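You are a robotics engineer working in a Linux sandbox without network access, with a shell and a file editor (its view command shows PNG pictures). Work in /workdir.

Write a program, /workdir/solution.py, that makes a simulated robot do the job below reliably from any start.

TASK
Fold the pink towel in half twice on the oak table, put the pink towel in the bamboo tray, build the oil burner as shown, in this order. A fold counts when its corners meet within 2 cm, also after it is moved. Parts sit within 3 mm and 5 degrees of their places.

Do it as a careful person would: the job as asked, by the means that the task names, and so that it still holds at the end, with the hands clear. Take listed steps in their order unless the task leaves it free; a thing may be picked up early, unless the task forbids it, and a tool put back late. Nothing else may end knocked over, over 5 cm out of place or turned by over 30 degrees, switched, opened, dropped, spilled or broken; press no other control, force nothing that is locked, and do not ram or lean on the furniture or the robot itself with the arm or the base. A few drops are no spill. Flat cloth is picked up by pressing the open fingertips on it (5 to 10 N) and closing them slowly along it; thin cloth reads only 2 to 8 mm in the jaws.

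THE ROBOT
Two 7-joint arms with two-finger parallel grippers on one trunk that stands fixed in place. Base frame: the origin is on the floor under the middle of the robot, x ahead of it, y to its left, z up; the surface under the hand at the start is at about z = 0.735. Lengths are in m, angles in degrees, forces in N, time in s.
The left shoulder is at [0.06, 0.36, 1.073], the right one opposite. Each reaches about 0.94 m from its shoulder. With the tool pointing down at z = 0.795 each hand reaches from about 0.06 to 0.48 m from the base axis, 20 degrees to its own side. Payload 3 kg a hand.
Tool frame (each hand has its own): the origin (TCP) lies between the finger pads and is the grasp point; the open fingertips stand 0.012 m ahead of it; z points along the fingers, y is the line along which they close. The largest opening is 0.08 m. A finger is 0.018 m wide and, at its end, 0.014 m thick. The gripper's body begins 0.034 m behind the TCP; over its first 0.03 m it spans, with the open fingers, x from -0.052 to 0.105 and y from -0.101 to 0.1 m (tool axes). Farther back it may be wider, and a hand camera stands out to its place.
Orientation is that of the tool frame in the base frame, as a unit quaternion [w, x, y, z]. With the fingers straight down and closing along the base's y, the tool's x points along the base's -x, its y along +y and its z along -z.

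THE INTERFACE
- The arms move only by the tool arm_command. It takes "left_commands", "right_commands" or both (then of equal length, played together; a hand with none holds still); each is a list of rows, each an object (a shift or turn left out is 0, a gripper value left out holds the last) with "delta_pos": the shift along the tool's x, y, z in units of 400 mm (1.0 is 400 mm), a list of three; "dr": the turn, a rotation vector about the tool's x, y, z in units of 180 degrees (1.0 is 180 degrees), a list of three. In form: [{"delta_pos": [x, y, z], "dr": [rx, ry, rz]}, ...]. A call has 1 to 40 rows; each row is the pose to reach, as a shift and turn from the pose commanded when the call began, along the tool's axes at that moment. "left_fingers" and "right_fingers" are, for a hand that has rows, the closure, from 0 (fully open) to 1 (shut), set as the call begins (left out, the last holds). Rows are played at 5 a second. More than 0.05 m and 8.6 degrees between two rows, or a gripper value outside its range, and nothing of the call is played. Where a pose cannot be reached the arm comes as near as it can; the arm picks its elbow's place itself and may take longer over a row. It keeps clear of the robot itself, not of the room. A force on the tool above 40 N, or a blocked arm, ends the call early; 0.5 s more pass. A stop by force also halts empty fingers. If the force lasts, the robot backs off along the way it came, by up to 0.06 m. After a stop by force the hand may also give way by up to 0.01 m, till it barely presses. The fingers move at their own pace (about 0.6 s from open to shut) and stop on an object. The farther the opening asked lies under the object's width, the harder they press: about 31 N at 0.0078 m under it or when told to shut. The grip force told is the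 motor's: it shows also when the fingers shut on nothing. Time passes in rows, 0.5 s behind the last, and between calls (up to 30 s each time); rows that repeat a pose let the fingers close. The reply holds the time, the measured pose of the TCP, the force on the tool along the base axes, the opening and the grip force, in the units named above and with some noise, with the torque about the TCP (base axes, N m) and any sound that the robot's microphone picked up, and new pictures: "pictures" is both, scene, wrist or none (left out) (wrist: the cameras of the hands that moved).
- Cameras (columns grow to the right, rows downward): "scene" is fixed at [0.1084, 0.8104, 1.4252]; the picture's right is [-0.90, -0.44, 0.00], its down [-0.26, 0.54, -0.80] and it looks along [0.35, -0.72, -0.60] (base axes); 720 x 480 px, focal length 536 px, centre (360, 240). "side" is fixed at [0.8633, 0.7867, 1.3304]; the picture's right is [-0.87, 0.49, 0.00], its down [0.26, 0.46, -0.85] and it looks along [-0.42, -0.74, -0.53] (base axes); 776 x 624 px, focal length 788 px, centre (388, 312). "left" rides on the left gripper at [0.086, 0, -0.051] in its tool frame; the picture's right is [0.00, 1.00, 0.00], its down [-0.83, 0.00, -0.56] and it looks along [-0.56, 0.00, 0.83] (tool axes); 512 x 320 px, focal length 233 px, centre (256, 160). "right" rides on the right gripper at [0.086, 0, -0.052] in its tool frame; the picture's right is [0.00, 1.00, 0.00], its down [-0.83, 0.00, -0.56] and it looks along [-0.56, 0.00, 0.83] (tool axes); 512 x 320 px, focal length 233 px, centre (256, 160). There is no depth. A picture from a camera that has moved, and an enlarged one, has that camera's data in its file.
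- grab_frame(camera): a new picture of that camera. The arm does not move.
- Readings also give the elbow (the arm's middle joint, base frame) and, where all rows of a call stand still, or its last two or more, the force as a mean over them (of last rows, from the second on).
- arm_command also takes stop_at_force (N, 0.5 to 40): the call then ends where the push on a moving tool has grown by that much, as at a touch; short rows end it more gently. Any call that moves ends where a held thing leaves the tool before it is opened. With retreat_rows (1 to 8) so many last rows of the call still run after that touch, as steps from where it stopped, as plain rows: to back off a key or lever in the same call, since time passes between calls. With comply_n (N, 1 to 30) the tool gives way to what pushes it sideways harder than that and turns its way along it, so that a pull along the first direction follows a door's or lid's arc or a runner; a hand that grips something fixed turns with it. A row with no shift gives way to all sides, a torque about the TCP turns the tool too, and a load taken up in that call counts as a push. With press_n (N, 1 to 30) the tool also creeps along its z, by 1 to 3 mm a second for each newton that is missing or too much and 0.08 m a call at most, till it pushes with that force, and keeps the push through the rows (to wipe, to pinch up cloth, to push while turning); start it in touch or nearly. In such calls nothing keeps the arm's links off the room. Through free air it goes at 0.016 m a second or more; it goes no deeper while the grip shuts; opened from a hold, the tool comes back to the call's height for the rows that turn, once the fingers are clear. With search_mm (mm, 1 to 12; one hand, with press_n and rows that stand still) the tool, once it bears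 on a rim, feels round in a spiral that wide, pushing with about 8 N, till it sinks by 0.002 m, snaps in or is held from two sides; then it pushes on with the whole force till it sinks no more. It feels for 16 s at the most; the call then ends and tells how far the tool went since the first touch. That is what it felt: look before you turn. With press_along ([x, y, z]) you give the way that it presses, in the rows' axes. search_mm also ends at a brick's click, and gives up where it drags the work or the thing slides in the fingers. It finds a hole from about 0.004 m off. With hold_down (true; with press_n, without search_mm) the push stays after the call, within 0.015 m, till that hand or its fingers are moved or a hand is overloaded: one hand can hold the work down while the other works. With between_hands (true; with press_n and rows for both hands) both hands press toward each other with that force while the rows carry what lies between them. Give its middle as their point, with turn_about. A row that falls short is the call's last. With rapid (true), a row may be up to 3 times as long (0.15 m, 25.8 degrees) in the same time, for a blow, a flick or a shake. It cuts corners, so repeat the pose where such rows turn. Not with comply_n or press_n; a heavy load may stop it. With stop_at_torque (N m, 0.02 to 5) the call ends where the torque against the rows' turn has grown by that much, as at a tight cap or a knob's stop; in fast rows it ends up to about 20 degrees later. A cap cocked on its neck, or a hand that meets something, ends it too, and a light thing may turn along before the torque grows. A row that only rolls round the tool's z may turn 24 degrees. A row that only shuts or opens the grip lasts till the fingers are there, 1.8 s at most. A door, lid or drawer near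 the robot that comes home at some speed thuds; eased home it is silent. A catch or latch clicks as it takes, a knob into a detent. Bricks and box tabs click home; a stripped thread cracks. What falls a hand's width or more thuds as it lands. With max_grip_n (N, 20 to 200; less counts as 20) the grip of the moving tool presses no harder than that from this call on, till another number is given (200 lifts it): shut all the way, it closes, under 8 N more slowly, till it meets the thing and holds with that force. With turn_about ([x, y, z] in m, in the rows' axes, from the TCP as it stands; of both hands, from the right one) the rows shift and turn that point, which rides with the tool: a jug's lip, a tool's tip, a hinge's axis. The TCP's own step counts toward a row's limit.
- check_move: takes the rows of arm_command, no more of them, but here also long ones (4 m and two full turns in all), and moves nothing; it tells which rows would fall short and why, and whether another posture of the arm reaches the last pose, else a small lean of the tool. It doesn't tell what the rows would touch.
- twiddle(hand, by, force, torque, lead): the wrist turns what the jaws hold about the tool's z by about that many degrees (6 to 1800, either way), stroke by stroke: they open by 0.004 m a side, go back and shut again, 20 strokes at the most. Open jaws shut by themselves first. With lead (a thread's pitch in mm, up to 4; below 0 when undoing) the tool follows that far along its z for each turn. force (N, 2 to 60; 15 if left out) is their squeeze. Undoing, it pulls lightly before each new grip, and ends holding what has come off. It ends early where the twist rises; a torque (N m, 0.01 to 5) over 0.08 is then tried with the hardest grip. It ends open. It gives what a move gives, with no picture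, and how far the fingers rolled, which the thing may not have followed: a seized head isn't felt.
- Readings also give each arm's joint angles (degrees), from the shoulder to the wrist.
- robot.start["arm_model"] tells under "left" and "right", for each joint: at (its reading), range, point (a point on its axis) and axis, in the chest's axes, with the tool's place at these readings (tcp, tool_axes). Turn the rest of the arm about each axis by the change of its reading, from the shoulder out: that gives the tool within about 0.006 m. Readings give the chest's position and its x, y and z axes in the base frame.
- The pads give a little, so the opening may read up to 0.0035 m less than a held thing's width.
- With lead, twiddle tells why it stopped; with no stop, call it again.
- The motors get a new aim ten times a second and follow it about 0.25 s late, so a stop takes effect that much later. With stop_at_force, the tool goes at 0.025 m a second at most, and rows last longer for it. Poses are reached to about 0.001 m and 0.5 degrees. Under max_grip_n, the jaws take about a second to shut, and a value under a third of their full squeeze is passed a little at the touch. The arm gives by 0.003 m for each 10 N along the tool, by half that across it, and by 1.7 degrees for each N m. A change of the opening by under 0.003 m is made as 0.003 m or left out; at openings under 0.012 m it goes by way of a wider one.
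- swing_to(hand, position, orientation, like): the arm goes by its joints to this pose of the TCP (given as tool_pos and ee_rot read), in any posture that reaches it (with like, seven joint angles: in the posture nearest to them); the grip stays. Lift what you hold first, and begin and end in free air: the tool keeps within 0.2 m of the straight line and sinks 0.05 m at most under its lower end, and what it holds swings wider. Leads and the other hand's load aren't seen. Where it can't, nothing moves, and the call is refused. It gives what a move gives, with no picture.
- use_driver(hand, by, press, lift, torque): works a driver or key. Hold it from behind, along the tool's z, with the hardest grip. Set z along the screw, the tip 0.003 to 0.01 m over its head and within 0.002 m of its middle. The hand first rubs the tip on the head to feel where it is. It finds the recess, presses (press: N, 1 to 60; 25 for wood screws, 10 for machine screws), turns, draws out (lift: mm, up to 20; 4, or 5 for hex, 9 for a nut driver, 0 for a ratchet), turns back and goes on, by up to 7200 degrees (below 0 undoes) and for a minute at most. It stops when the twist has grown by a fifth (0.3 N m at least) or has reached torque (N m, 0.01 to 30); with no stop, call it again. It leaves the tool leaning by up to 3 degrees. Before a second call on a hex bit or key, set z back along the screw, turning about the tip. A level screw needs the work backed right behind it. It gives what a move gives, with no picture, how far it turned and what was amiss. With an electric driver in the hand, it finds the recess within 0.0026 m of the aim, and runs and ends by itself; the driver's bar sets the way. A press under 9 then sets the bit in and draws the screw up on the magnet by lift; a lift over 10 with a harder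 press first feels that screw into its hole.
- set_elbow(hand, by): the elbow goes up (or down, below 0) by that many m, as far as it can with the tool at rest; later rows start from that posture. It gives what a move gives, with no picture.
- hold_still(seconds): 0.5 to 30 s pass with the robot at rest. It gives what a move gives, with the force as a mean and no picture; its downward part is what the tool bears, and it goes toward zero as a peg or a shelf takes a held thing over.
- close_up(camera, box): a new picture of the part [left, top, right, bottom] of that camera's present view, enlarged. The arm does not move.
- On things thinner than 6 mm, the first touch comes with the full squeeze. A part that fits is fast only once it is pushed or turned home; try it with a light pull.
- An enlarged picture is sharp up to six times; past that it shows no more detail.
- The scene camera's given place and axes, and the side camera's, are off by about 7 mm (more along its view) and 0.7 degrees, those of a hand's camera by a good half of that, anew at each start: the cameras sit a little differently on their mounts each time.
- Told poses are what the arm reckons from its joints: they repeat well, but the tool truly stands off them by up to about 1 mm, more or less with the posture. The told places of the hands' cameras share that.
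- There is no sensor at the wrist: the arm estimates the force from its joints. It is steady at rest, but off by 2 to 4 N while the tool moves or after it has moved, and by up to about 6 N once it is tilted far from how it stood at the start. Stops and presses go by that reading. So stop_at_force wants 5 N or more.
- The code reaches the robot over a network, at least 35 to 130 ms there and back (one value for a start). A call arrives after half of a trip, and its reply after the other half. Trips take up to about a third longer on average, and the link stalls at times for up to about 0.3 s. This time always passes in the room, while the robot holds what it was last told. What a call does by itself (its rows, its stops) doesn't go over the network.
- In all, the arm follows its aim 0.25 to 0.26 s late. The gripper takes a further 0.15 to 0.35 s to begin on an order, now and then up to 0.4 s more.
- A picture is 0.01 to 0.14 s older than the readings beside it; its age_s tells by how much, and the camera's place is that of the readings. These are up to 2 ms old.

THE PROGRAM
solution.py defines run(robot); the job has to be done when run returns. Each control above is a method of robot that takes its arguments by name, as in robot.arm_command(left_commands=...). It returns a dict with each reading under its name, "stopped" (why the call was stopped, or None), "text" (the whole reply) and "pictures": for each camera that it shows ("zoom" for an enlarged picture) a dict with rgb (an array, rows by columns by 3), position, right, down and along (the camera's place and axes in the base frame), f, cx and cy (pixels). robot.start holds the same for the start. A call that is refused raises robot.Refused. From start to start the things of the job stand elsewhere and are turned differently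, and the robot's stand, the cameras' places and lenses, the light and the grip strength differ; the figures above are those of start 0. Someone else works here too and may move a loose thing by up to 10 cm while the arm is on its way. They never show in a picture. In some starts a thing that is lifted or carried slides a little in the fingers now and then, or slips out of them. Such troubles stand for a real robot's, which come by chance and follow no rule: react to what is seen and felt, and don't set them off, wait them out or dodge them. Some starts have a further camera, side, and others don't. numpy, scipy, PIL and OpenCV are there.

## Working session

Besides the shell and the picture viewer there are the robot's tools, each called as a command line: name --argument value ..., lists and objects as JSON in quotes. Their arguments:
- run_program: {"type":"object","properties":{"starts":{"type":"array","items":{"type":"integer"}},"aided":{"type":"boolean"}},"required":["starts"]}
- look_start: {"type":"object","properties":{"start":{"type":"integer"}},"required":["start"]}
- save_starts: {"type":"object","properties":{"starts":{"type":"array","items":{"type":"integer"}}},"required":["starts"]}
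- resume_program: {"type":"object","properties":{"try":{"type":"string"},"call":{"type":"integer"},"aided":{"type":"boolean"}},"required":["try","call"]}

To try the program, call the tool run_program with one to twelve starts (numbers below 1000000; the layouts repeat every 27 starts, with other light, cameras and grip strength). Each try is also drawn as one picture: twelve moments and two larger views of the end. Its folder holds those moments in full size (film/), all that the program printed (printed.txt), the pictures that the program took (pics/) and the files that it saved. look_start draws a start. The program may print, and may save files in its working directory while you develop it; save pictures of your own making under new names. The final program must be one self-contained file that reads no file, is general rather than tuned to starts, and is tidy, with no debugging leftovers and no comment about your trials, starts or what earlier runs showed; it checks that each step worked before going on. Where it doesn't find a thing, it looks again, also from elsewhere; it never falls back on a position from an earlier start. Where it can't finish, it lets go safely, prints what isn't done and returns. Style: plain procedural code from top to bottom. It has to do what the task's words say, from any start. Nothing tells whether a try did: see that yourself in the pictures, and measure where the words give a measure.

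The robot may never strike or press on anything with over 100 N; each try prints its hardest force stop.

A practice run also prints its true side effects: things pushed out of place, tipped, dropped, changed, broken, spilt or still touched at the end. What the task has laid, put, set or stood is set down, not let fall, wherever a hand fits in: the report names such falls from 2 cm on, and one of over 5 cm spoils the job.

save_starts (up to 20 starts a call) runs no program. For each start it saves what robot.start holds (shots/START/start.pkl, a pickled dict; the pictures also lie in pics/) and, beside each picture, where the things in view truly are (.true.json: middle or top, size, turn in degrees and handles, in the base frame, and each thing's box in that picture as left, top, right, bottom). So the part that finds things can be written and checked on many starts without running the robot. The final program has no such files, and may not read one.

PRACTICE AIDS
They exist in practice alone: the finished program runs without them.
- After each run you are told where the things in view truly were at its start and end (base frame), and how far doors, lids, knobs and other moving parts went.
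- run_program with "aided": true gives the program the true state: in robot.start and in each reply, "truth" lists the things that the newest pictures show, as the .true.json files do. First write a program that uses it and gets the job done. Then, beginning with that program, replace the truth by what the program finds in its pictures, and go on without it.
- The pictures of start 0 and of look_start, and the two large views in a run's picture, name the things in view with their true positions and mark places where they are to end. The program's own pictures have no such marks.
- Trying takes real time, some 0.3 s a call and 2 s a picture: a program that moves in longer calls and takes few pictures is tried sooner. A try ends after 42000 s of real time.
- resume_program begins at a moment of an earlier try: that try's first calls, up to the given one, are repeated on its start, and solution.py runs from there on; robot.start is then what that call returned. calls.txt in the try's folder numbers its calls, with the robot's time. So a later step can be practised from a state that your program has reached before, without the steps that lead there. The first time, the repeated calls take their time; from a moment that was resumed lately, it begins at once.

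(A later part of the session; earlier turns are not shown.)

run_program --starts '[244,245,246,247,248,249,250,251,252,253,254,255]'

```text
start 244: the program ran to its end; ended at 1026 s after 506 calls; force stops 4, the hardest at 46 N; side effects: none; picture: runs/093_start244/film.png
truly, at the start (base frame, m): pink towel middle [0.536, 0.004, 0.754], its own corners [[0.547, 0.069, 0.738], [0.411, -0.007, 0.738], [0.619, -0.118, 0.739], [0.653, 0.107, 0.739]], 34% lying open; oak table top [0.585, 0.01, 0.735], turned -90.0 degrees; bamboo tray top [0.445, -0.335, 0.74], turned -90.0 degrees; burner base middle [0.513, 0.345, 0.746], turned -90.0 degrees; unlit tealight middle [0.645, 0.399, 0.743], turned 32.0 degrees; burner chimney middle [0.366, 0.42, 0.773], turned 127.0 degrees; oil dish middle [0.405, 0.155, 0.745], turned 31.0 degrees; geranium oil bottle middle [0.413, 0.292, 0.769], turned 34.0 degrees; geranium oil bottle middle [0.333, 0.206, 0.765], turned -178.0 degrees; burner parts tray middle [0.435, 0.355, 0.739], turned -90.0 degrees; oil burner leaflet middle [0.785, 0.061, 0.868], turned -81.0 degrees; bamboo tray middle [0.445, -0.335, 0.745], turned -90.0 degrees
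truly, at the end (base frame, m): pink towel middle [0.455, -0.329, 0.751], its own corners [[0.547, -0.407, 0.753], [0.542, -0.408, 0.748], [0.535, -0.409, 0.743], [0.533, -0.414, 0.761]], 26% lying open; oak table top [0.585, 0.01, 0.735], turned -90.0 degrees; bamboo tray top [0.445, -0.335, 0.74], turned -90.0 degrees; burner base middle [0.515, 0.353, 0.746], turned -104.0 degrees; unlit tealight middle [0.515, 0.353, 0.755], turned 37.0 degrees; burner chimney middle [0.515, 0.353, 0.781], turned 124.0 degrees; oil dish middle [0.515, 0.353, 0.818], turned 27.0 degrees; geranium oil bottle middle [0.501, 0.296, 0.777], turned -5.0 degrees; geranium oil bottle middle [0.53, 0.412, 0.777], turned -179.0 degrees; face scrub tube middle [0.514, -0.762, 1.125], turned -179.0 degrees; face scrub tube middle [0.675, -0.761, 1.125], turned 179.0 degrees; face scrub tube middle [0.426, -0.823, 1.125], turned 178.0 degrees; day cream jar middle [0.299, -0.773, 1.077], turned -179.0 degrees; burner parts tray middle [0.436, 0.355, 0.739], turned -90.0 degrees; bamboo tray middle [0.445, -0.335, 0.745], turned -90.0 degrees; rose toner bottle middle [0.534, -0.766, 0.832], turned 142.0 degrees
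truly, parts that move: till cash drawer slides from 0 (shut) to 300 (open) mm: 0 at the start, 0 to 0 on the way, 0 at the end

start 245: the program ran to its end; ended at 579 s after 306 calls; force stops 1, the hardest at 40 N; side effects: none; picture: runs/093_start245/film.png
truly, at the start (base frame, m): pink towel middle [0.55, -0.074, 0.754], its own corners [[0.551, -0.006, 0.738], [0.428, -0.101, 0.738], [0.634, -0.185, 0.74], [0.641, 0.035, 0.741]], 34% lying open; oak table top [0.685, -0.09, 0.735], turned -90.0 degrees; bamboo tray top [0.545, -0.435, 0.74], turned -90.0 degrees; burner base middle [0.613, 0.245, 0.746], turned -90.0 degrees; unlit tealight middle [0.49, 0.094, 0.743], turned -142.0 degrees; burner chimney middle [0.748, 0.223, 0.769], turned -14.0 degrees; oil dish middle [0.482, 0.295, 0.749], turned 95.0 degrees; geranium oil bottle middle [0.432, 0.41, 0.765], turned -139.0 degrees; geranium oil bottle middle [0.462, 0.034, 0.765], turned 160.0 degrees; burner parts tray middle [0.535, 0.255, 0.739], turned -90.0 degrees; oil burner leaflet middle [0.824, -0.043, 0.868], turned -93.0 degrees; bamboo tray middle [0.545, -0.435, 0.745], turned -90.0 degrees
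truly, at the end (base frame, m): pink towel middle [0.561, -0.423, 0.752], its own corners [[0.635, -0.508, 0.765], [0.635, -0.51, 0.743], [0.647, -0.507, 0.749], [0.646, -0.507, 0.755]], 26% lying open; oak table top [0.685, -0.09, 0.735], turned -90.0 degrees; bamboo tray top [0.545, -0.435, 0.74], turned -90.0 degrees; burner base middle [0.614, 0.247, 0.746], turned -93.0 degrees; unlit tealight middle [0.614, 0.247, 0.755], turned 48.0 degrees; burner chimney middle [0.615, 0.246, 0.781], turned -17.0 degrees; oil dish middle [0.615, 0.247, 0.818], turned -147.0 degrees; geranium oil bottle middle [0.617, 0.306, 0.777], turned -119.0 degrees; geranium oil bottle middle [0.611, 0.187, 0.777], turned 131.0 degrees; bamboo tray middle [0.545, -0.435, 0.745], turned -90.0 degrees; burner parts tray middle [0.535, 0.255, 0.739], turned -90.0 degrees
truly, parts that move: till cash drawer slides from 0 (shut) to 300 (open) mm: 0 at the start, 0 to 0 on the way, 0 at the end

start 246: the program ran to its end; ended at 1733 s after 830 calls; force stops 3, the hardest at 40 N; side effects: ob oil1 broken; spilled 15 ml or g; something was spilt; picture: runs/093_start246/film.png
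truly, at the start (base frame, m): pink towel middle [0.664, -0.053, 0.754], its own corners [[0.632, 0.008, 0.738], [0.572, -0.136, 0.738], [0.796, -0.106, 0.739], [0.701, 0.096, 0.739]], 34% lying open; oak table top [0.785, -0.04, 0.735], turned -90.0 degrees; bamboo tray top [0.645, -0.385, 0.74], turned -90.0 degrees; burner base middle [0.774, 0.249, 0.746], turned -126.0 degrees; unlit tealight middle [0.62, 0.436, 0.743], turned 129.0 degrees; burner chimney middle [0.631, 0.247, 0.773], turned -55.0 degrees; oil dish middle [0.561, 0.133, 0.746], turned 68.0 degrees; geranium oil bottle middle [0.709, 0.485, 0.765], turned -51.0 degrees; geranium oil bottle middle [0.525, 0.52, 0.765], turned -18.0 degrees; bamboo tray middle [0.645, -0.385, 0.745], turned -90.0 degrees; burner parts tray middle [0.708, 0.247, 0.739], turned -99.0 degrees
truly, at the end (base frame, m): pink towel middle [0.66, -0.375, 0.751], its own corners [[0.734, -0.458, 0.765], [0.737, -0.457, 0.743], [0.748, -0.456, 0.749], [0.75, -0.458, 0.755]], 27% lying open; oak table top [0.785, -0.04, 0.735], turned -90.0 degrees; bamboo tray top [0.643, -0.385, 0.74], turned -89.0 degrees; burner base middle [0.774, 0.249, 0.746], turned -126.0 degrees; unlit tealight middle [0.774, 0.249, 0.755], turned 87.0 degrees; burner chimney middle [0.774, 0.249, 0.781], turned -58.0 degrees; oil dish middle [0.774, 0.249, 0.818], turned 79.0 degrees; geranium oil bottle middle [0.809, 0.299, 0.777], turned 19.0 degrees; geranium oil bottle middle [-15.551, 9.99, -59.971], turned 153.0 degrees; day cream jar middle [0.407, -0.825, 1.077], turned -61.0 degrees; bamboo tray middle [0.643, -0.385, 0.745], turned -89.0 degrees; face scrub tube middle [0.714, -0.812, 1.125], turned -179.0 degrees; day cream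 jar middle [0.314, -0.827, 1.077], turned 180.0 degrees; face scrub tube middle [0.626, -0.873, 1.125], turned 178.0 degrees; face scrub tube middle [0.797, -0.81, 1.125], turned -179.0 degrees
Not done: building the oil burner. Reason: the bottle does not sit in its place

start 247: the program ran to its end; ended at 550 s after 293 calls; force stops 0; side effects: none; picture: runs/093_start247/film.png
truly, at the start (base frame, m): pink towel middle [0.657, -0.123, 0.755], its own corners [[0.631, -0.052, 0.738], [0.549, -0.187, 0.738], [0.779, -0.203, 0.738], [0.672, -0.001, 0.738]], 33% lying open; oak table top [0.785, -0.09, 0.735], turned -90.0 degrees; bamboo tray top [0.645, -0.435, 0.74], turned -90.0 degrees; burner base middle [0.746, 0.174, 0.746], turned -109.0 degrees; unlit tealight middle [0.474, 0.316, 0.743], turned 81.0 degrees; burner chimney middle [0.673, 0.268, 0.773], turned -109.0 degrees; oil dish middle [0.705, 0.341, 0.746], turned 90.0 degrees; geranium oil bottle middle [0.476, 0.393, 0.765], turned 169.0 degrees; geranium oil bottle middle [0.472, 0.01, 0.765], turned 13.0 degrees; burner parts tray middle [0.676, 0.209, 0.739], turned -109.0 degrees; bamboo tray middle [0.645, -0.435, 0.745], turned -90.0 degrees; oil burner leaflet middle [0.984, -0.098, 0.868], turned -86.0 degrees
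truly, at the end (base frame, m): pink towel middle [0.653, -0.422, 0.752], its own corners [[0.726, -0.5, 0.764], [0.733, -0.506, 0.743], [0.74, -0.507, 0.747], [0.741, -0.505, 0.755]], 26% lying open; oak table top [0.785, -0.09, 0.735], turned -90.0 degrees; bamboo tray top [0.645, -0.435, 0.74], turned -90.0 degrees; burner base middle [0.74, 0.179, 0.746], turned -112.0 degrees; unlit tealight middle [0.74, 0.179, 0.755], turned 108.0 degrees; burner chimney middle [0.74, 0.179, 0.781], turned -111.0 degrees; oil dish middle [0.741, 0.18, 0.818], turned -63.0 degrees; geranium oil bottle middle [0.717, 0.124, 0.777], turned 119.0 degrees; geranium oil bottle middle [0.762, 0.235, 0.777], turned -36.0 degrees; bamboo tray middle [0.645, -0.435, 0.745], turned -90.0 degrees; till cash drawer middle [0.24, 0.685, 0.956], slid to 0.0 (shut 0.0, open 0.3)
truly, parts that move: till cash drawer slides from 0 (shut) to 300 (open) mm: 0 at the start, 0 to 0 on the way, 0 at the end

start 248: the program ran to its end; ended at 2295 s after 1135 calls; force stops 8, the hardest at 66 N; side effects: none; picture: runs/093_start248/film.png
truly, at the start (base frame, m): pink towel middle [0.576, -0.082, 0.755], its own corners [[0.574, -0.012, 0.738], [0.458, -0.119, 0.738], [0.675, -0.184, 0.74], [0.64, 0.035, 0.738]], 32% lying open; oak table top [0.685, -0.09, 0.735], turned -90.0 degrees; bamboo tray top [0.545, -0.435, 0.74], turned -90.0 degrees; burner base middle [0.663, 0.135, 0.746], turned -102.0 degrees; unlit tealight middle [0.378, 0.168, 0.743], turned -67.0 degrees; burner chimney middle [0.425, 0.45, 0.769], turned -5.0 degrees; oil dish middle [0.643, 0.396, 0.745], turned 69.0 degrees; geranium oil bottle middle [0.588, 0.144, 0.769], turned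 2.0 degrees; geranium oil bottle middle [0.46, 0.334, 0.765], turned -103.0 degrees; burner parts tray middle [0.589, 0.161, 0.739], turned -102.0 degrees; oil burner leaflet middle [0.888, 0.007, 0.868], turned -91.0 degrees; bamboo tray middle [0.545, -0.435, 0.745], turned -90.0 degrees
truly, at the end (base frame, m): pink towel middle [0.557, -0.426, 0.752], its own corners [[0.645, -0.499, 0.749], [0.662, -0.494, 0.747], [0.648, -0.503, 0.763], [0.644, -0.499, 0.743]], 26% lying open; oak table top [0.685, -0.09, 0.735], turned -90.0 degrees; bamboo tray top [0.545, -0.435, 0.74], turned -90.0 degrees; burner base middle [0.665, 0.135, 0.746], turned -101.0 degrees; unlit tealight middle [0.665, 0.135, 0.755], turned -24.0 degrees; burner chimney middle [0.665, 0.135, 0.781], turned 15.0 degrees; oil dish middle [0.664, 0.135, 0.818], turned 39.0 degrees; geranium oil bottle middle [0.676, 0.194, 0.777], turned -40.0 degrees; geranium oil bottle middle [0.653, 0.075, 0.777], turned -143.0 degrees; till cash key middle [0.259, 0.637, 1.074], slid to -0.0 (shut 0.0, open 0.002); bamboo tray middle [0.545, -0.435, 0.745], turned -90.0 degrees; face scrub tube middle [0.614, -0.862, 1.125], turned -179.0 degrees; day cream jar middle [0.399, -0.872, 1.077], turned -179.0 degrees; face scrub tube middle [0.697, -0.86, 1.125], turned -179.0 degrees
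truly, parts that move: till cash key slides from 0 (shut) to 2 (open) mm: -0 at the start, -0 to -0 on the way, -0 at the end; till cash drawer slides from 0 (shut) to 300 (open) mm: 0 at the start, 0 to 0 on the way, 0 at the end

start 249: the program ran to its end; ended at 542 s after 294 calls; force stops 1, the hardest at 47 N; side effects: none; picture: runs/093_start249/film.png
truly, at the start (base frame, m): pink towel middle [0.595, -0.125, 0.754], its own corners [[0.572, -0.054, 0.738], [0.486, -0.184, 0.738], [0.714, -0.206, 0.738], [0.634, 0.004, 0.738]], 33% lying open; oak table top [0.685, -0.09, 0.735], turned -90.0 degrees; bamboo tray top [0.545, -0.435, 0.74], turned -90.0 degrees; burner base middle [0.668, 0.208, 0.746], turned -69.0 degrees; unlit tealight middle [0.445, 0.474, 0.743], turned -9.0 degrees; burner chimney middle [0.559, 0.435, 0.769], turned 165.0 degrees; oil dish middle [0.372, 0.291, 0.745], turned -23.0 degrees; geranium oil bottle middle [0.581, 0.1, 0.769], turned 156.0 degrees; geranium oil bottle middle [0.388, 0.117, 0.765], turned 4.0 degrees; burner parts tray middle [0.591, 0.189, 0.739], turned -69.0 degrees; bamboo tray middle [0.545, -0.435, 0.745], turned -90.0 degrees; oil burner leaflet middle [0.893, -0.097, 0.868], turned -97.0 degrees
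truly, at the end (base frame, m): pink towel middle [0.554, -0.428, 0.751], its own corners [[0.636, -0.507, 0.761], [0.639, -0.502, 0.743], [0.646, -0.503, 0.748], [0.655, -0.505, 0.753]], 27% lying open; oak table top [0.685, -0.09, 0.735], turned -90.0 degrees; bamboo tray top [0.545, -0.435, 0.74], turned -90.0 degrees; burner base middle [0.668, 0.208, 0.746], turned -69.0 degrees; burner chimney middle [0.668, 0.207, 0.781], turned 165.0 degrees; oil dish middle [0.668, 0.208, 0.818], turned 66.0 degrees; geranium oil bottle middle [0.69, 0.151, 0.777], turned 146.0 degrees; geranium oil bottle middle [0.646, 0.263, 0.777], turned -6.0 degrees; till cash key middle [0.259, 0.637, 1.074], slid to -0.0 (shut 0.0, open 0.002); bamboo tray middle [0.545, -0.435, 0.745], turned -90.0 degrees
truly, parts that move: till cash key slides from 0 (shut) to 2 (open) mm: -0 at the start, -0 to -0 on the way, -0 at the end; till cash drawer slides from 0 (shut) to 300 (open) mm: 0 at the start, 0 to 0 on the way, 0 at the end

start 250: the program ran to its end; ended at 3230 s after 1637 calls; force stops 14, the hardest at 55 N; side effects: none; picture: runs/093_start250/film.png
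truly, at the start (base frame, m): pink towel middle [0.561, -0.03, 0.755], its own corners [[0.569, 0.04, 0.738], [0.432, -0.037, 0.738], [0.628, -0.151, 0.741], [0.672, 0.077, 0.739]], 34% lying open; oak table top [0.585, 0.01, 0.735], turned -90.0 degrees; bamboo tray top [0.445, -0.335, 0.74], turned -90.0 degrees; burner base middle [0.513, 0.345, 0.746], turned -90.0 degrees; unlit tealight middle [0.448, 0.543, 0.743], turned -36.0 degrees; burner chimney middle [0.33, 0.068, 0.769], turned -31.0 degrees; oil dish middle [0.329, 0.402, 0.749], turned -25.0 degrees; geranium oil bottle middle [0.341, 0.538, 0.765], turned -137.0 degrees; geranium oil bottle middle [0.261, 0.362, 0.765], turned -3.0 degrees; burner parts tray middle [0.435, 0.355, 0.739], turned -90.0 degrees; bamboo tray middle [0.445, -0.335, 0.745], turned -90.0 degrees; oil burner leaflet middle [0.778, 0.142, 0.868], turned -87.0 degrees
truly, at the end (base frame, m): pink towel middle [0.458, -0.325, 0.752], its own corners [[0.54, -0.413, 0.747], [0.541, -0.414, 0.755], [0.529, -0.408, 0.768], [0.532, -0.414, 0.743]], 26% lying open; oak table top [0.585, 0.01, 0.735], turned -90.0 degrees; bamboo tray top [0.445, -0.337, 0.74], turned -89.0 degrees; burner base middle [0.513, 0.346, 0.746], turned -94.0 degrees; unlit tealight middle [0.513, 0.346, 0.755], turned -14.0 degrees; burner chimney middle [0.513, 0.345, 0.781], turned -35.0 degrees; oil dish middle [0.514, 0.345, 0.818], turned -30.0 degrees; geranium oil bottle middle [0.341, 0.538, 0.765], turned -137.0 degrees; geranium oil bottle middle [0.516, 0.293, 0.783], turned -45.0 degrees; face scrub tube middle [0.514, -0.762, 1.125], turned -179.0 degrees; face scrub tube middle [0.597, -0.76, 1.125], turned -179.0 degrees; face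 scrub tube middle [0.675, -0.761, 1.125], turned 179.0 degrees; face scrub tube middle [0.512, -0.821, 1.125], turned -178.0 degrees; day cream jar middle [0.299, -0.773, 1.077], turned -179.0 degrees; burner parts tray middle [0.435, 0.355, 0.739], turned -90.0 degrees; bamboo tray middle [0.445, -0.337, 0.745], turned -89.0 degrees
Not done: building the oil burner. Reason: the bottle does not sit in its place

start 251: the program ran to its end; ended at 581 s after 312 calls; force stops 2, the hardest at 41 N; side effects: none; picture: runs/093_start251/film.png
truly, at the start (base frame, m): pink towel middle [0.531, -0.011, 0.754], its own corners [[0.498, 0.057, 0.738], [0.431, -0.084, 0.738], [0.66, -0.074, 0.739], [0.541, 0.123, 0.738]], 33% lying open; oak table top [0.635, -0.04, 0.735], turned -90.0 degrees; bamboo tray top [0.495, -0.385, 0.74], turned -90.0 degrees; burner base middle [0.563, 0.295, 0.746], turned -90.0 degrees; unlit tealight middle [0.483, 0.228, 0.747], turned -147.0 degrees; burner chimney middle [0.391, 0.335, 0.773], turned -169.0 degrees; oil dish middle [0.396, 0.109, 0.745], turned 22.0 degrees; geranium oil bottle middle [0.681, 0.257, 0.765], turned 138.0 degrees; geranium oil bottle middle [0.33, 0.258, 0.765], turned 41.0 degrees; burner parts tray middle [0.485, 0.305, 0.739], turned -90.0 degrees; bamboo tray middle [0.495, -0.385, 0.745], turned -90.0 degrees; oil burner leaflet middle [0.848, -0.075, 0.868], turned -93.0 degrees
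truly, at the end (base frame, m): pink towel middle [0.504, -0.378, 0.751], its own corners [[0.582, -0.456, 0.764], [0.589, -0.457, 0.743], [0.592, -0.459, 0.749], [0.596, -0.457, 0.756]], 26% lying open; oak table top [0.635, -0.04, 0.735], turned -90.0 degrees; bamboo tray top [0.495, -0.385, 0.74], turned -90.0 degrees; burner base middle [0.563, 0.295, 0.746], turned -90.0 degrees; unlit tealight middle [0.563, 0.294, 0.755], turned -56.0 degrees; burner chimney middle [0.563, 0.294, 0.781], turned -169.0 degrees; oil dish middle [0.563, 0.295, 0.818], turned -28.0 degrees; geranium oil bottle middle [0.563, 0.234, 0.777], turned 108.0 degrees; geranium oil bottle middle [0.563, 0.355, 0.777], turned 61.0 degrees; face scrub tube middle [0.564, -0.812, 1.125], turned -179.0 degrees; bamboo tray middle [0.495, -0.385, 0.745], turned -90.0 degrees; burner parts tray middle [0.485, 0.305, 0.739], turned -90.0 degrees
truly, parts that move: till cash drawer slides from 0 (shut) to 300 (open) mm: 0 at the start, 0 to 0 on the way, 0 at the end

start 252: the program ran to its end; ended at 1650 s after 818 calls; force stops 5, the hardest at 50 N; side effects: none; picture: runs/093_start252/film.png
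truly, at the start (base frame, m): pink towel middle [0.551, -0.072, 0.755], its own corners [[0.557, -0.003, 0.738], [0.43, -0.088, 0.738], [0.632, -0.184, 0.74], [0.612, 0.028, 0.738]], 32% lying open; oak table top [0.635, -0.09, 0.735], turned -90.0 degrees; bamboo tray top [0.495, -0.435, 0.74], turned -90.0 degrees; burner base middle [0.639, 0.158, 0.746], turned -91.0 degrees; unlit tealight middle [0.477, 0.103, 0.747], turned -171.0 degrees; burner chimney middle [0.54, 0.225, 0.773], turned -91.0 degrees; oil dish middle [0.407, 0.398, 0.745], turned -107.0 degrees; geranium oil bottle middle [0.376, 0.122, 0.765], turned -135.0 degrees; geranium oil bottle middle [0.47, 0.206, 0.769], turned -174.0 degrees; oil burner leaflet middle [0.844, -0.188, 0.868], turned -93.0 degrees; burner parts tray middle [0.561, 0.17, 0.739], turned -91.0 degrees; bamboo tray middle [0.495, -0.435, 0.745], turned -90.0 degrees
truly, at the end (base frame, m): pink towel middle [0.494, -0.434, 0.752], its own corners [[0.596, -0.506, 0.748], [0.585, -0.505, 0.748], [0.577, -0.508, 0.744], [0.581, -0.51, 0.767]], 26% lying open; oak table top [0.635, -0.09, 0.735], turned -90.0 degrees; bamboo tray top [0.488, -0.439, 0.74], turned -88.0 degrees; burner base middle [0.639, 0.16, 0.746], turned -91.0 degrees; unlit tealight middle [0.639, 0.16, 0.755], turned -151.0 degrees; burner chimney middle [0.64, 0.16, 0.781], turned -91.0 degrees; oil dish middle [0.64, 0.159, 0.818], turned -17.0 degrees; geranium oil bottle middle [0.64, 0.22, 0.777], turned -170.0 degrees; geranium oil bottle middle [0.638, 0.1, 0.777], turned 156.0 degrees; till cash key middle [0.209, 0.637, 1.074], slid to -0.0 (shut 0.0, open 0.002); bamboo tray middle [0.488, -0.439, 0.745], turned -88.0 degrees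; face scrub tube middle [0.564, -0.862, 1.125], turned -179.0 degrees; face scrub tube middle [0.647, -0.86, 1.125], turned -179.0 degrees; day cream jar middle [0.349, -0.872, 1.077], turned -179.0 degrees; face scrub tube middle [0.726, -0.86, 1.125], turned 179.0 degrees
truly, parts that move: till cash key slides from 0 (shut) to 2 (open) mm: -0 at the start, -0 to -0 on the way, -0 at the end

start 253: the program ran to its end; ended at 494 s after 263 calls; force stops 0; side effects: none; picture: runs/093_start253/film.png
truly, at the start (base frame, m): pink towel middle [0.553, -0.009, 0.754], its own corners [[0.543, 0.056, 0.738], [0.433, -0.047, 0.738], [0.654, -0.102, 0.739], [0.617, 0.11, 0.739]], 34% lying open; oak table top [0.685, 0.01, 0.735], turned -90.0 degrees; bamboo tray top [0.545, -0.335, 0.74], turned -90.0 degrees; burner base middle [0.582, 0.377, 0.746], turned -124.0 degrees; unlit tealight middle [0.657, 0.183, 0.743], turned -113.0 degrees; burner chimney middle [0.493, 0.531, 0.769], turned -52.0 degrees; oil dish middle [0.514, 0.128, 0.745], turned 178.0 degrees; geranium oil bottle middle [0.359, 0.279, 0.765], turned 31.0 degrees; geranium oil bottle middle [0.428, 0.43, 0.769], turned 120.0 degrees; burner parts tray middle [0.535, 0.355, 0.739], turned -90.0 degrees; bamboo tray middle [0.545, -0.335, 0.745], turned -90.0 degrees
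truly, at the end (base frame, m): pink towel middle [0.557, -0.327, 0.755], its own corners [[0.649, -0.395, 0.757], [0.649, -0.396, 0.749], [0.652, -0.4, 0.743], [0.642, -0.408, 0.761]], 25% lying open; oak table top [0.685, 0.01, 0.735], turned -90.0 degrees; bamboo tray top [0.545, -0.335, 0.74], turned -90.0 degrees; burner base middle [0.586, 0.383, 0.746], turned -125.0 degrees; unlit tealight middle [0.586, 0.382, 0.755], turned -135.0 degrees; burner chimney middle [0.585, 0.383, 0.781], turned -52.0 degrees; oil dish middle [0.586, 0.383, 0.818], turned 127.0 degrees; geranium oil bottle middle [0.62, 0.433, 0.777], turned -29.0 degrees; geranium oil bottle middle [0.551, 0.334, 0.777], turned 60.0 degrees; face scrub tube middle [0.614, -0.762, 1.125], turned -179.0 degrees; day cream jar middle [0.399, -0.772, 1.077], turned -179.0 degrees; face scrub tube middle [0.697, -0.76, 1.125], turned -179.0 degrees; face scrub tube middle [0.526, -0.823, 1.125], turned 178.0 degrees; face scrub tube middle [0.612, -0.821, 1.125], turned -178.0 degrees; burner parts tray middle [0.535, 0.355, 0.739], turned -90.0 degrees; day cream jar middle [0.307, -0.774, 1.077], turned -61.0 degrees
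truly, parts that move: till cash key slides from 0 (shut) to 2 (open) mm: -0 at the start, -0 to -0 on the way, -0 at the end

start 254: the program ran to its end; ended at 958 s after 481 calls; force stops 8, the hardest at 54 N; side effects: none; picture: runs/093_start254/film.png
truly, at the start (base frame, m): pink towel middle [0.479, -0.098, 0.754], its own corners [[0.451, -0.037, 0.738], [0.38, -0.173, 0.738], [0.612, -0.16, 0.74], [0.484, 0.032, 0.738]], 33% lying open; oak table top [0.635, -0.09, 0.735], turned -90.0 degrees; bamboo tray top [0.495, -0.435, 0.74], turned -90.0 degrees; burner base middle [0.583, 0.275, 0.746], turned 96.0 degrees; unlit tealight middle [0.46, 0.323, 0.747], turned -176.0 degrees; burner chimney middle [0.376, 0.414, 0.769], turned 147.0 degrees; oil dish middle [0.376, 0.013, 0.745], turned 127.0 degrees; geranium oil bottle middle [0.399, 0.293, 0.769], turned -108.0 degrees; geranium oil bottle middle [0.362, 0.084, 0.765], turned 163.0 degrees; burner parts tray middle [0.511, 0.263, 0.739], turned -91.0 degrees; oil burner leaflet middle [0.775, 0.041, 0.868], turned -90.0 degrees; bamboo tray middle [0.495, -0.435, 0.745], turned -90.0 degrees
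truly, at the end (base frame, m): pink towel middle [0.509, -0.427, 0.752], its own corners [[0.59, -0.5, 0.743], [0.593, -0.504, 0.77], [0.609, -0.503, 0.752], [0.596, -0.5, 0.748]], 27% lying open; oak table top [0.635, -0.09, 0.735], turned -90.0 degrees; bamboo tray top [0.495, -0.435, 0.74], turned -90.0 degrees; burner base middle [0.583, 0.275, 0.746], turned 96.0 degrees; burner chimney middle [0.583, 0.275, 0.781], turned 147.0 degrees; oil dish middle [0.582, 0.275, 0.818], turned 107.0 degrees; geranium oil bottle middle [0.589, 0.215, 0.777], turned -128.0 degrees; geranium oil bottle middle [0.577, 0.334, 0.777], turned 143.0 degrees; till cash key middle [0.209, 0.637, 1.074], slid to -0.0 (shut 0.0, open 0.002); bamboo tray middle [0.495, -0.435, 0.745], turned -90.0 degrees; face scrub tube middle [0.564, -0.862, 1.125], turned -179.0 degrees; burner parts tray middle [0.511, 0.263, 0.739], turned -91.0 degrees; face scrub tube middle [0.647, -0.86, 1.125], turned -179.0 degrees
truly, parts that move: till cash key slides from 0 (shut) to 2 (open) mm: -0 at the start, -0 to -0 on the way, -0 at the end; till cash drawer slides from 0 (shut) to 300 (open) mm: 0 at the start, 0 to 0 on the way, 0 at the end

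start 255: the program ran to its end; ended at 952 s after 505 calls; force stops 1, the hardest at 40 N; side effects: none; picture: runs/093_start255/film.png
truly, at the start (base frame, m): pink towel middle [0.645, -0.096, 0.754], its own corners [[0.635, -0.027, 0.738], [0.527, -0.136, 0.738], [0.746, -0.19, 0.74], [0.712, 0.034, 0.74]], 35% lying open; oak table top [0.735, -0.04, 0.735], turned -90.0 degrees; bamboo tray top [0.595, -0.385, 0.74], turned -90.0 degrees; burner base middle [0.69, 0.205, 0.746], turned -97.0 degrees; unlit tealight middle [0.692, 0.462, 0.743], turned 35.0 degrees; burner chimney middle [0.599, 0.282, 0.773], turned -97.0 degrees; oil dish middle [0.483, 0.423, 0.745], turned -69.0 degrees; geranium oil bottle middle [0.424, 0.231, 0.765], turned 85.0 degrees; geranium oil bottle middle [0.608, 0.22, 0.769], turned -83.0 degrees; burner parts tray middle [0.614, 0.225, 0.739], turned -97.0 degrees; bamboo tray middle [0.595, -0.385, 0.745], turned -90.0 degrees; oil burner leaflet middle [0.884, -0.16, 0.868], turned -93.0 degrees
truly, at the end (base frame, m): pink towel middle [0.603, -0.376, 0.752], its own corners [[0.683, -0.453, 0.743], [0.685, -0.459, 0.761], [0.695, -0.454, 0.754], [0.692, -0.453, 0.747]], 27% lying open; oak table top [0.735, -0.04, 0.735], turned -90.0 degrees; bamboo tray top [0.595, -0.385, 0.74], turned -90.0 degrees; burner base middle [0.69, 0.204, 0.746], turned -99.0 degrees; unlit tealight middle [0.689, 0.205, 0.755], turned 103.0 degrees; burner chimney middle [0.69, 0.204, 0.781], turned -98.0 degrees; oil dish middle [0.69, 0.204, 0.818], turned 3.0 degrees; geranium oil bottle middle [0.68, 0.145, 0.777], turned 47.0 degrees; geranium oil bottle middle [0.699, 0.264, 0.777], turned -121.0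 degrees; bamboo tray middle [0.595, -0.385, 0.745], turned -90.0 degrees; face scrub tube middle [0.664, -0.812, 1.125], turned -179.0 degrees; face scrub tube middle [0.747, -0.81, 1.125], turned -179.0 degrees; burner parts tray middle [0.614, 0.225, 0.739], turned -97.0 degrees
```

```bash
cd /workdir && cp solution.py tmp/final_093.py && cat src/f_parts.py
```

```text
# ---------------------------------------------------------------- handling the burner's parts

def grip_point(kind, foot, R):
    """Where the hand holds an upright part; a tilted hand holds it higher, to keep its fingertips clear."""
    shape = PARTS[kind]
    return foot + UP * (shape['height'] - shape['depth'] + 0.012 * (abs(R[2, 2]) - 1) + 0.009 * abs(R[2, 0]))


def jaws(kind, play_room):
    return min(0.08, 2 * (PARTS[kind]['held'] + play_room))


def grip_room(p, R, opening, shut, points):
    """The least room that the hand has while it comes down to a pose and closes its jaws."""
    return min(*(clearance(p + UP * z, R, opening, points) for z in (0, 0.03, 0.06)), clearance(p, R, shut, points))


def best_yaw(hand, kind, foot, pitch, opening, points):
    """The orientation with the most room round a part, as (merit, orientation); the merit is below 0 if there is none."""
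    options = [(-1, None)]
    for yaw in SIDE[hand] * np.arange(-220, 101, 10):
        R = down(yaw, pitch)
        p = grip_point(kind, foot, R)
        if max(strain(hand, p + UP * z, R) for z in (0, 0.06, 0.12)) < 0.005:
            room = grip_room(p, R, opening, jaws(kind, 0.002), points)
            options.append((-1 if room < 0.003 else 0.01 + min(room, 0.015) - abs(yaw + 40 * SIDE[hand]) * 2e-5 - abs(pitch) * 1e-4, R))
    return max(options, key=lambda option: option[0])


def plan_carry(part, goal):
    """A hand and its orientations for picking a part up and for setting it down at the goal, or None."""
    kind, points = part['kind'], obstacles(part)
    for hand in HANDS:
        plans = []
        for pitch in (0, 10, -10, 20, -20, 30, -30, 40):
            pick = best_yaw(hand, kind, part['foot'], pitch, jaws(kind, 0.012), points)
            put = best_yaw(hand, kind, goal, pitch, jaws(kind, 0.006), points)
            if min(pick[0], put[0]) > 0:
                plans.append((pick[0] + put[0], pick[1], put[1]))
        if plans:
            return hand, *max(plans, key=lambda plan: plan[0])[1:]
    return None


def holds(hand, kind):
    return abs(gap(hand) - 2 * PARTS[kind]['held'] + 0.0015) < 0.004


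def pick_up(part, hand, R):
    """Look closely at a part and grip it. False if it is not where it was."""
    kind = part['kind']
    park(OTHER[hand])
    travel({hand: (grip_point(kind, part['foot'], R) + UP * 0.06, R)}, 0.9, {hand: jaws(kind, 0.012)}, rest=1)
    foot, score = fit_part(snap(hand, 'pre ' + kind), kind, part['foot'], 0.014)
    note_fit('pre', kind, foot, score)  # DEV
    if score < 0.42:
        return False
    part['foot'], p = foot, grip_point(kind, foot, R)
    if move({hand: (p + UP * 0.035, R)}) and move({hand: (p, R)}, step=0.005, stop_at_force=8):
        foot, score = fit_part(snap(hand, 'at ' + kind), kind, foot, 0.002)
        note_fit('at', kind, foot, score)  # DEV
        if score > 0.35 and apart(foot, p) < 0.004:
            stay([hand], 1, {hand: 0}, max_grip_n=20)
            if holds(hand, kind):
                return True
            stay([hand], 1, {hand: jaws(kind, 0.012)})
    rise([hand], 0.06)
    return False


def set_down(part, hand, R, foot, seated):
    """Lower the held part till it bears, feel for its seat if it stands high, and let go. Notes whether it sank home."""
    p = grip_point(part['kind'], foot, R)
    if move({hand: (p + UP * 0.015, R)}, step=0.01, rest=1):
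        move({hand: (p - UP * 0.004, R)}, step=0.0015, stop_at_force=5)
    note_depth(hand, p)  # DEV
    if seated and pose(hand)[0][2] > p[2] + 0.003 and holds(hand, part['kind']):
        stay([hand], 3, press_n=6, search_mm=5, press_along=(R.T @ -UP).tolist())
        note_depth(hand, p)  # DEV
    part.update(foot=at(pose(hand)[0], foot[2]), home=seated and pose(hand)[0][2] < p[2] + 0.0035)
    stay([hand], 1, {hand: jaws(part['kind'], 0.006)})
    rise([hand], 0.05)


def carry(part, goal, seated=False):
    """Take a part to the place goal(). False if there is no way to; after a mishap the parts are found anew."""
    plan = plan_carry(part, goal())
    if plan is None:
        return False
    hand, pick, put = plan
    kind = part['kind']
    note_plan(part, plan)  # DEV
    if pick_up(part, hand, pick):
        over = grip_point(kind, goal(), put) + UP * 0.03
        if travel({hand: (over, put)}, pose(hand)[0][2] + 0.025, rest=1, load=part) and holds(hand, kind):
            if not seated or find_seat(part, hand, put, goal):
                set_down(part, hand, put, goal(), seated)
                return True
        let_go(hand)
    take_stock()
    return True


def let_go(hand):
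    """Open a hand, after lowering what it holds till it bears."""
    if 0.0015 < gap(hand) < 0.07 and state['now'][hand + '_grip_force'] > 8:
        p, R = pose(hand)
        move({hand: (at(p, TABLE + 0.015), R)}, step=0.003, stop_at_force=6)
    stay([hand], 1, {hand: min(0.08, gap(hand) + 0.02)})
    rise([hand], 0.05)


def free_spots(part, beyond):
    """Places left of y = beyond where a part can wait, the nearest first."""
    radius, points = extent(part), obstacles(part)
    points = points[points[:, 2] < 0.83]
    others = [other['foot'] for other in world['parts'] if other is not part]
    spots = [np.array([world['front'] + depth, world['middle'] + across, 0.0])
             for depth in np.arange(0.08, 0.5, 0.02) for across in np.arange(0.0, 0.55, 0.02)]
    spots = [at(p, level_at(p)) for p in spots
             if p[1] > beyond and strain('left', at(p, 0.83), down(-40)) == 0
             and np.linalg.norm((points - p)[:, :2], axis=1).min() > radius + 0.014
             and inside(p, *world['base'], 0.17, 0.08) < -radius - 0.04 and all(apart(p, foot) > 0.085 for foot in others)]
    return sorted(spots, key=lambda p: apart(p, part['foot']))


def hold_on(grip, place, yaw):
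    """The hand's pose for a grip (point, orientation, width) that is given for a part at the origin, at yaw 0."""
    turn = Rotation.from_euler('z', yaw, degrees=True).as_matrix()
    return place + turn @ grip[0], turn @ grip[1]


def body_grips(kind):
    """The grips that only carry a lying part, the best first: across its body, or a bottle from end to end."""
    if kind == 'chimney':
        return [((x, 0, 0.034), down(turn, pitch), 0.057)
                for x, pitch in ((0, 0), (0, 12), (0, -12), (0.02, 0), (-0.02, 0)) for turn in (0, 180)]
    pitches, grips = (0, 20, -12, 35, -25), []
    for z, skew, lean in ((0.016, 0, 0), (0.0185, 0, 0), (0.016, 15, 0), (0.016, -15, 0), (0.019, 0, 10), (0.019, 0, -10)):
        grips += [((-0.008, 0, z), leaned(down(skew + turn, pitch), (0, 1), lean), 0.024) for pitch in pitches for turn in (0, 180)]
    return grips + [((0, 0, z), down(turn, pitch), 0.06) for z in (0.016, 0.0185) for pitch in pitches for turn in (90, 270)]


def can_hold(hand, grip, place, points, spare=0.0):
    """Whether the hand reaches a part at this place and yaw and has room there, with this much to spare."""
    p, R = hold_on(grip, *place)
    out, bend = spare * unit(at(p - shoulder(hand), 0)), 15 if abs(R[2, 0]) > 0.6 else 0
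    return (all(strain(hand, q, R) < 0.003 and arm_shape(hand, q, R)[1] > bend + 600 * spare for q in (p + out, p - out + UP * 0.1))
            and grip_room(p + UP * spare, R, grip[2] + 0.02, grip[2], points + UP * spare) > 0.001 + spare)


def plan_lying(part, beyond, stand_up):
    """A hand, its grip on a lying part and the pose in which it lets go, or None.

    To stand it up, a slanted hand takes its top and swings it upright. Without room for that, it is first laid elsewhere."""
    shape, points, place = PARTS[part['kind']], obstacles(part), (part['foot'], part['lies'])
    top, z = shape['height'] - shape['depth'], max(0.0195, shape['radius'] + 0.002)
    lying = (top - shape['height'] / 2, 0, z), down(0, 50), 2 * shape['held']
    upright = (shape['radius'] - z, 0, top), down(0, -40), 2 * shape['held']
    spots = [spot for spot in free_spots(part, beyond)[::2] if spot[1] < world['middle'] + 0.45 or not stand_up]
    for hand in HANDS:
        goals = places = [(spot, -yaw * SIDE[hand]) for spot in spots for yaw in (90, 60, 120, 30)]
        if stand_up:
            goals = [other for spare in (0.02, 0.008, 0.004) for other in places
                     if other[0][2] == TABLE and can_hold(hand, lying, other, points, spare)]
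        plans = [(grip, grip, goals[:120]) for grip in body_grips(part['kind'])]
        if stand_up:
            plans.insert(0 if place[0][2] == TABLE else len(plans), (lying, upright, places))
        for take, leave, ends in plans:
            for end in ends if can_hold(hand, take, place, points) else ():
                if can_hold(hand, leave, end, points, 0.004):
                    return hand, take, hold_on(leave, *end)
    return None


def carry_lying(part, hand, grip, goal):
    """Take a lying part with this grip and set it down with the hand at the goal."""
    park(OTHER[hand])
    p, R = hold_on(grip, part['foot'], part['lies'])
    travel({hand: (p + UP * 0.06, R)}, 0.92, {hand: max(0.048, grip[2] + 0.02)}, rest=1)
    middle, yaw, score = fit_lying(snap(hand, 'lying'), part['kind'], part['foot'], 0.012, part['lies'] + np.arange(-12, 13, 3))
    note_lying(part, middle, yaw, score, grip, goal)  # DEV
    p, R = hold_on(grip, middle, yaw)
    if score > 0.3 and move({hand: (p + UP * 0.04, R)}, openings={hand: grip[2] + 0.02}):
        move({hand: (p, R)}, step=0.004, stop_at_force=8)
        stay([hand], 1, {hand: 0}, max_grip_n=20)
        note_grip('raise', hand)  # DEV
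        p, R = goal
        if abs(gap(hand) - grip[2]) < 0.003 and travel({hand: (p + UP * 0.015, R)}, 0.85, rest=2, load=part):
            move({hand: (p - UP * 0.006, R)}, step=0.0015, stop_at_force=5)
            note_depth(hand, p)  # DEV
            stay([hand], 2, {hand: grip[2] + 0.02})
        let_go(hand)
    travel({hand: (at(pose(hand)[0], 0.95), down(-40 * SIDE[hand]))}, 0.95)
    if wound_up(hand):
        unwind(hand)


def move_fallen(part, beyond, stand_up):
    """Move a part that lies on its side or, if there is no room to grip it, the nearest part that stands beside it."""
    plan = plan_lying(part, beyond, stand_up)
    if plan:
        return carry_lying(part, *plan)
    standing = [other for other in world['parts'] if not other['built'] and other['lies'] is None]
    for other in sorted(standing, key=lambda other: apart(other['foot'], part['foot']) - PARTS[other['kind']]['height']):
        spots = [spot for spot in free_spots(other, beyond) if apart(spot, part['foot']) > 0.17]
        if apart(other['foot'], part['foot']) < 0.15 and any(carry(other, lambda: spot) for spot in spots[:40:3]):
            return
    raise Trouble('the ' + part['kind'] + ' has fallen over and cannot be gripped')


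def set_aside(part, beyond):
    if part['lies'] is not None:
        move_fallen(part, beyond, False)
        take_stock()
    elif not any(carry(part, lambda: spot) for spot in free_spots(part, beyond)[:40:3]):
        raise Trouble('the ' + part['kind'] + ' cannot be moved')


def take_stock():
    """Find the parts anew. Those that have fallen over are stood up once the towel has left room for that."""
    for tries in range(11):
        find_parts()
        fallen = [part for part in world['parts'] if part['lies'] is not None]
        if not fallen or 'heap' in world:
            return
        if tries < 10:
            move_fallen(fallen[0], -1, True)
    raise Trouble('the ' + fallen[0]['kind'] + ' has fallen over and could not be stood up')


def make_room():
    """Move the parts that stand where the towel and the hands that fold it have to go."""
    def limit(part):
        return fold_place()[1] + LONG / 2 + extent(part) + (0.145 if PARTS[part['kind']]['height'] > 0.03 else 0.04)

    for _ in range(12):
        in_the_way = [part for part in world['parts'] if part['foot'][1] < limit(part)
                      and part['foot'][0] - extent(part) < fold_place()[0] + 0.33]
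        if not in_the_way:
            return
        part = max(in_the_way, key=lambda part: part['foot'][1])
        set_aside(part, limit(part) + (0.01 if part['lies'] is None else 0.025))
    raise Trouble('no room could be made for the towel')


# ---------------------------------------------------------------- building the burner

def seat_for(kind):
    """Where the foot of the next part of this kind belongs."""
    centre, yaw = world['base']
    if kind != 'bottle':
        return centre + UP * (0.0545 if kind == 'dish' else -0.006)
    taken = sum(part['built'] and part['kind'] == 'bottle' for part in world['parts'])
    return centre + (-0.06 if taken else 0.06) * heading(yaw) - UP * 0.006


def fit_base(view, part=None):
    """Refine the base's place from a picture, leaving out what the parts hide. True if it is seen there."""
    view = dict(view, **{'in the way': [(other['kind'], other['foot']) for other in world['parts'] if other['built'] or other is part]})
    centre, yaw, score = fit_shape(view, base_edges, world['base'][0], 0.012, world['base'][1] + np.arange(-6, 7, 3))
    note_base(centre, yaw, score)  # DEV
    if score > 0.5:
        move_base(centre, yaw)
    return score > 0.25


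def inspect_base(hand, part=None):
    """Look at the base from its long side, searching for it if it has moved. Returns the picture."""
    for _ in range(3):
        centre, yaw = world['base']
        yaws = sorted((yaw + 90 + turn for turn in (-360, -180, 0, 180)), key=lambda yaw: abs(yaw + 40 * SIDE[hand]))[:2]
        view = look_at(hand, centre, 0.2, 'base', [yaw + turn for turn in (0, 30, -30) for yaw in yaws], (0, -10, 45, -20))
        if fit_base(view, part):
            return view
        views = [view, look_at(hand, centre, 0.36, 'base')]
        move_base(*find_shape(views, TEAL, centre[2], lambda yaw: base_edges(ORIGIN, yaw), np.arange(-90, 90, 3))[:2])
    raise Trouble('the base of the oil burner was not found')


def find_seat(part, hand, R, goal):
    """With a part held over its seat, check the base's place once more and follow it. False if the part is lost."""
    kind = part['kind']
    part['foot'] = pose(hand)[0] - grip_point(kind, ORIGIN, R)
    if fit_base(snap(hand, 'over ' + kind), part):
        return True
    inspect_base(hand)
    return travel({hand: (grip_point(kind, goal(), R) + UP * 0.03, R)}, 0.85, rest=1, load=part) and holds(hand, kind)


def sits(view, part, seat):
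    """Whether a part sank home and is seen in its place. All but the tealight have a seat that centres them."""
    foot, score = fit_part(view, part['kind'], seat, 0.012)
    note_fit('seated', part['kind'], foot, score, seat)  # DEV
    return part.get('home') and score > 0.3 and apart(foot, seat) < (0.0025 if part['kind'] == 'tealight' else 0.006)


def build_in(kind):
    """Put one part of this kind in its place on the base and see that it sits."""
    for _ in range(6):
        part = min((part for part in world['parts'] if part['kind'] == kind and not part['built']),
                   key=lambda part: apart(part['foot'], seat_for(kind)))
        if not carry(part, lambda: seat_for(kind), seated=True):
            set_aside(part, -1)
        view = inspect_base('left', part)
        if any(part is other for other in world['parts']) and sits(view, part, seat_for(kind)):
            part.update(foot=seat_for(kind), built=True)
            return
    raise Trouble('the ' + kind + ' does not sit in its place')


def build_burner():
    take_stock()
    inspect_base('left')
    for kind in ORDER:
        build_in(kind)
```

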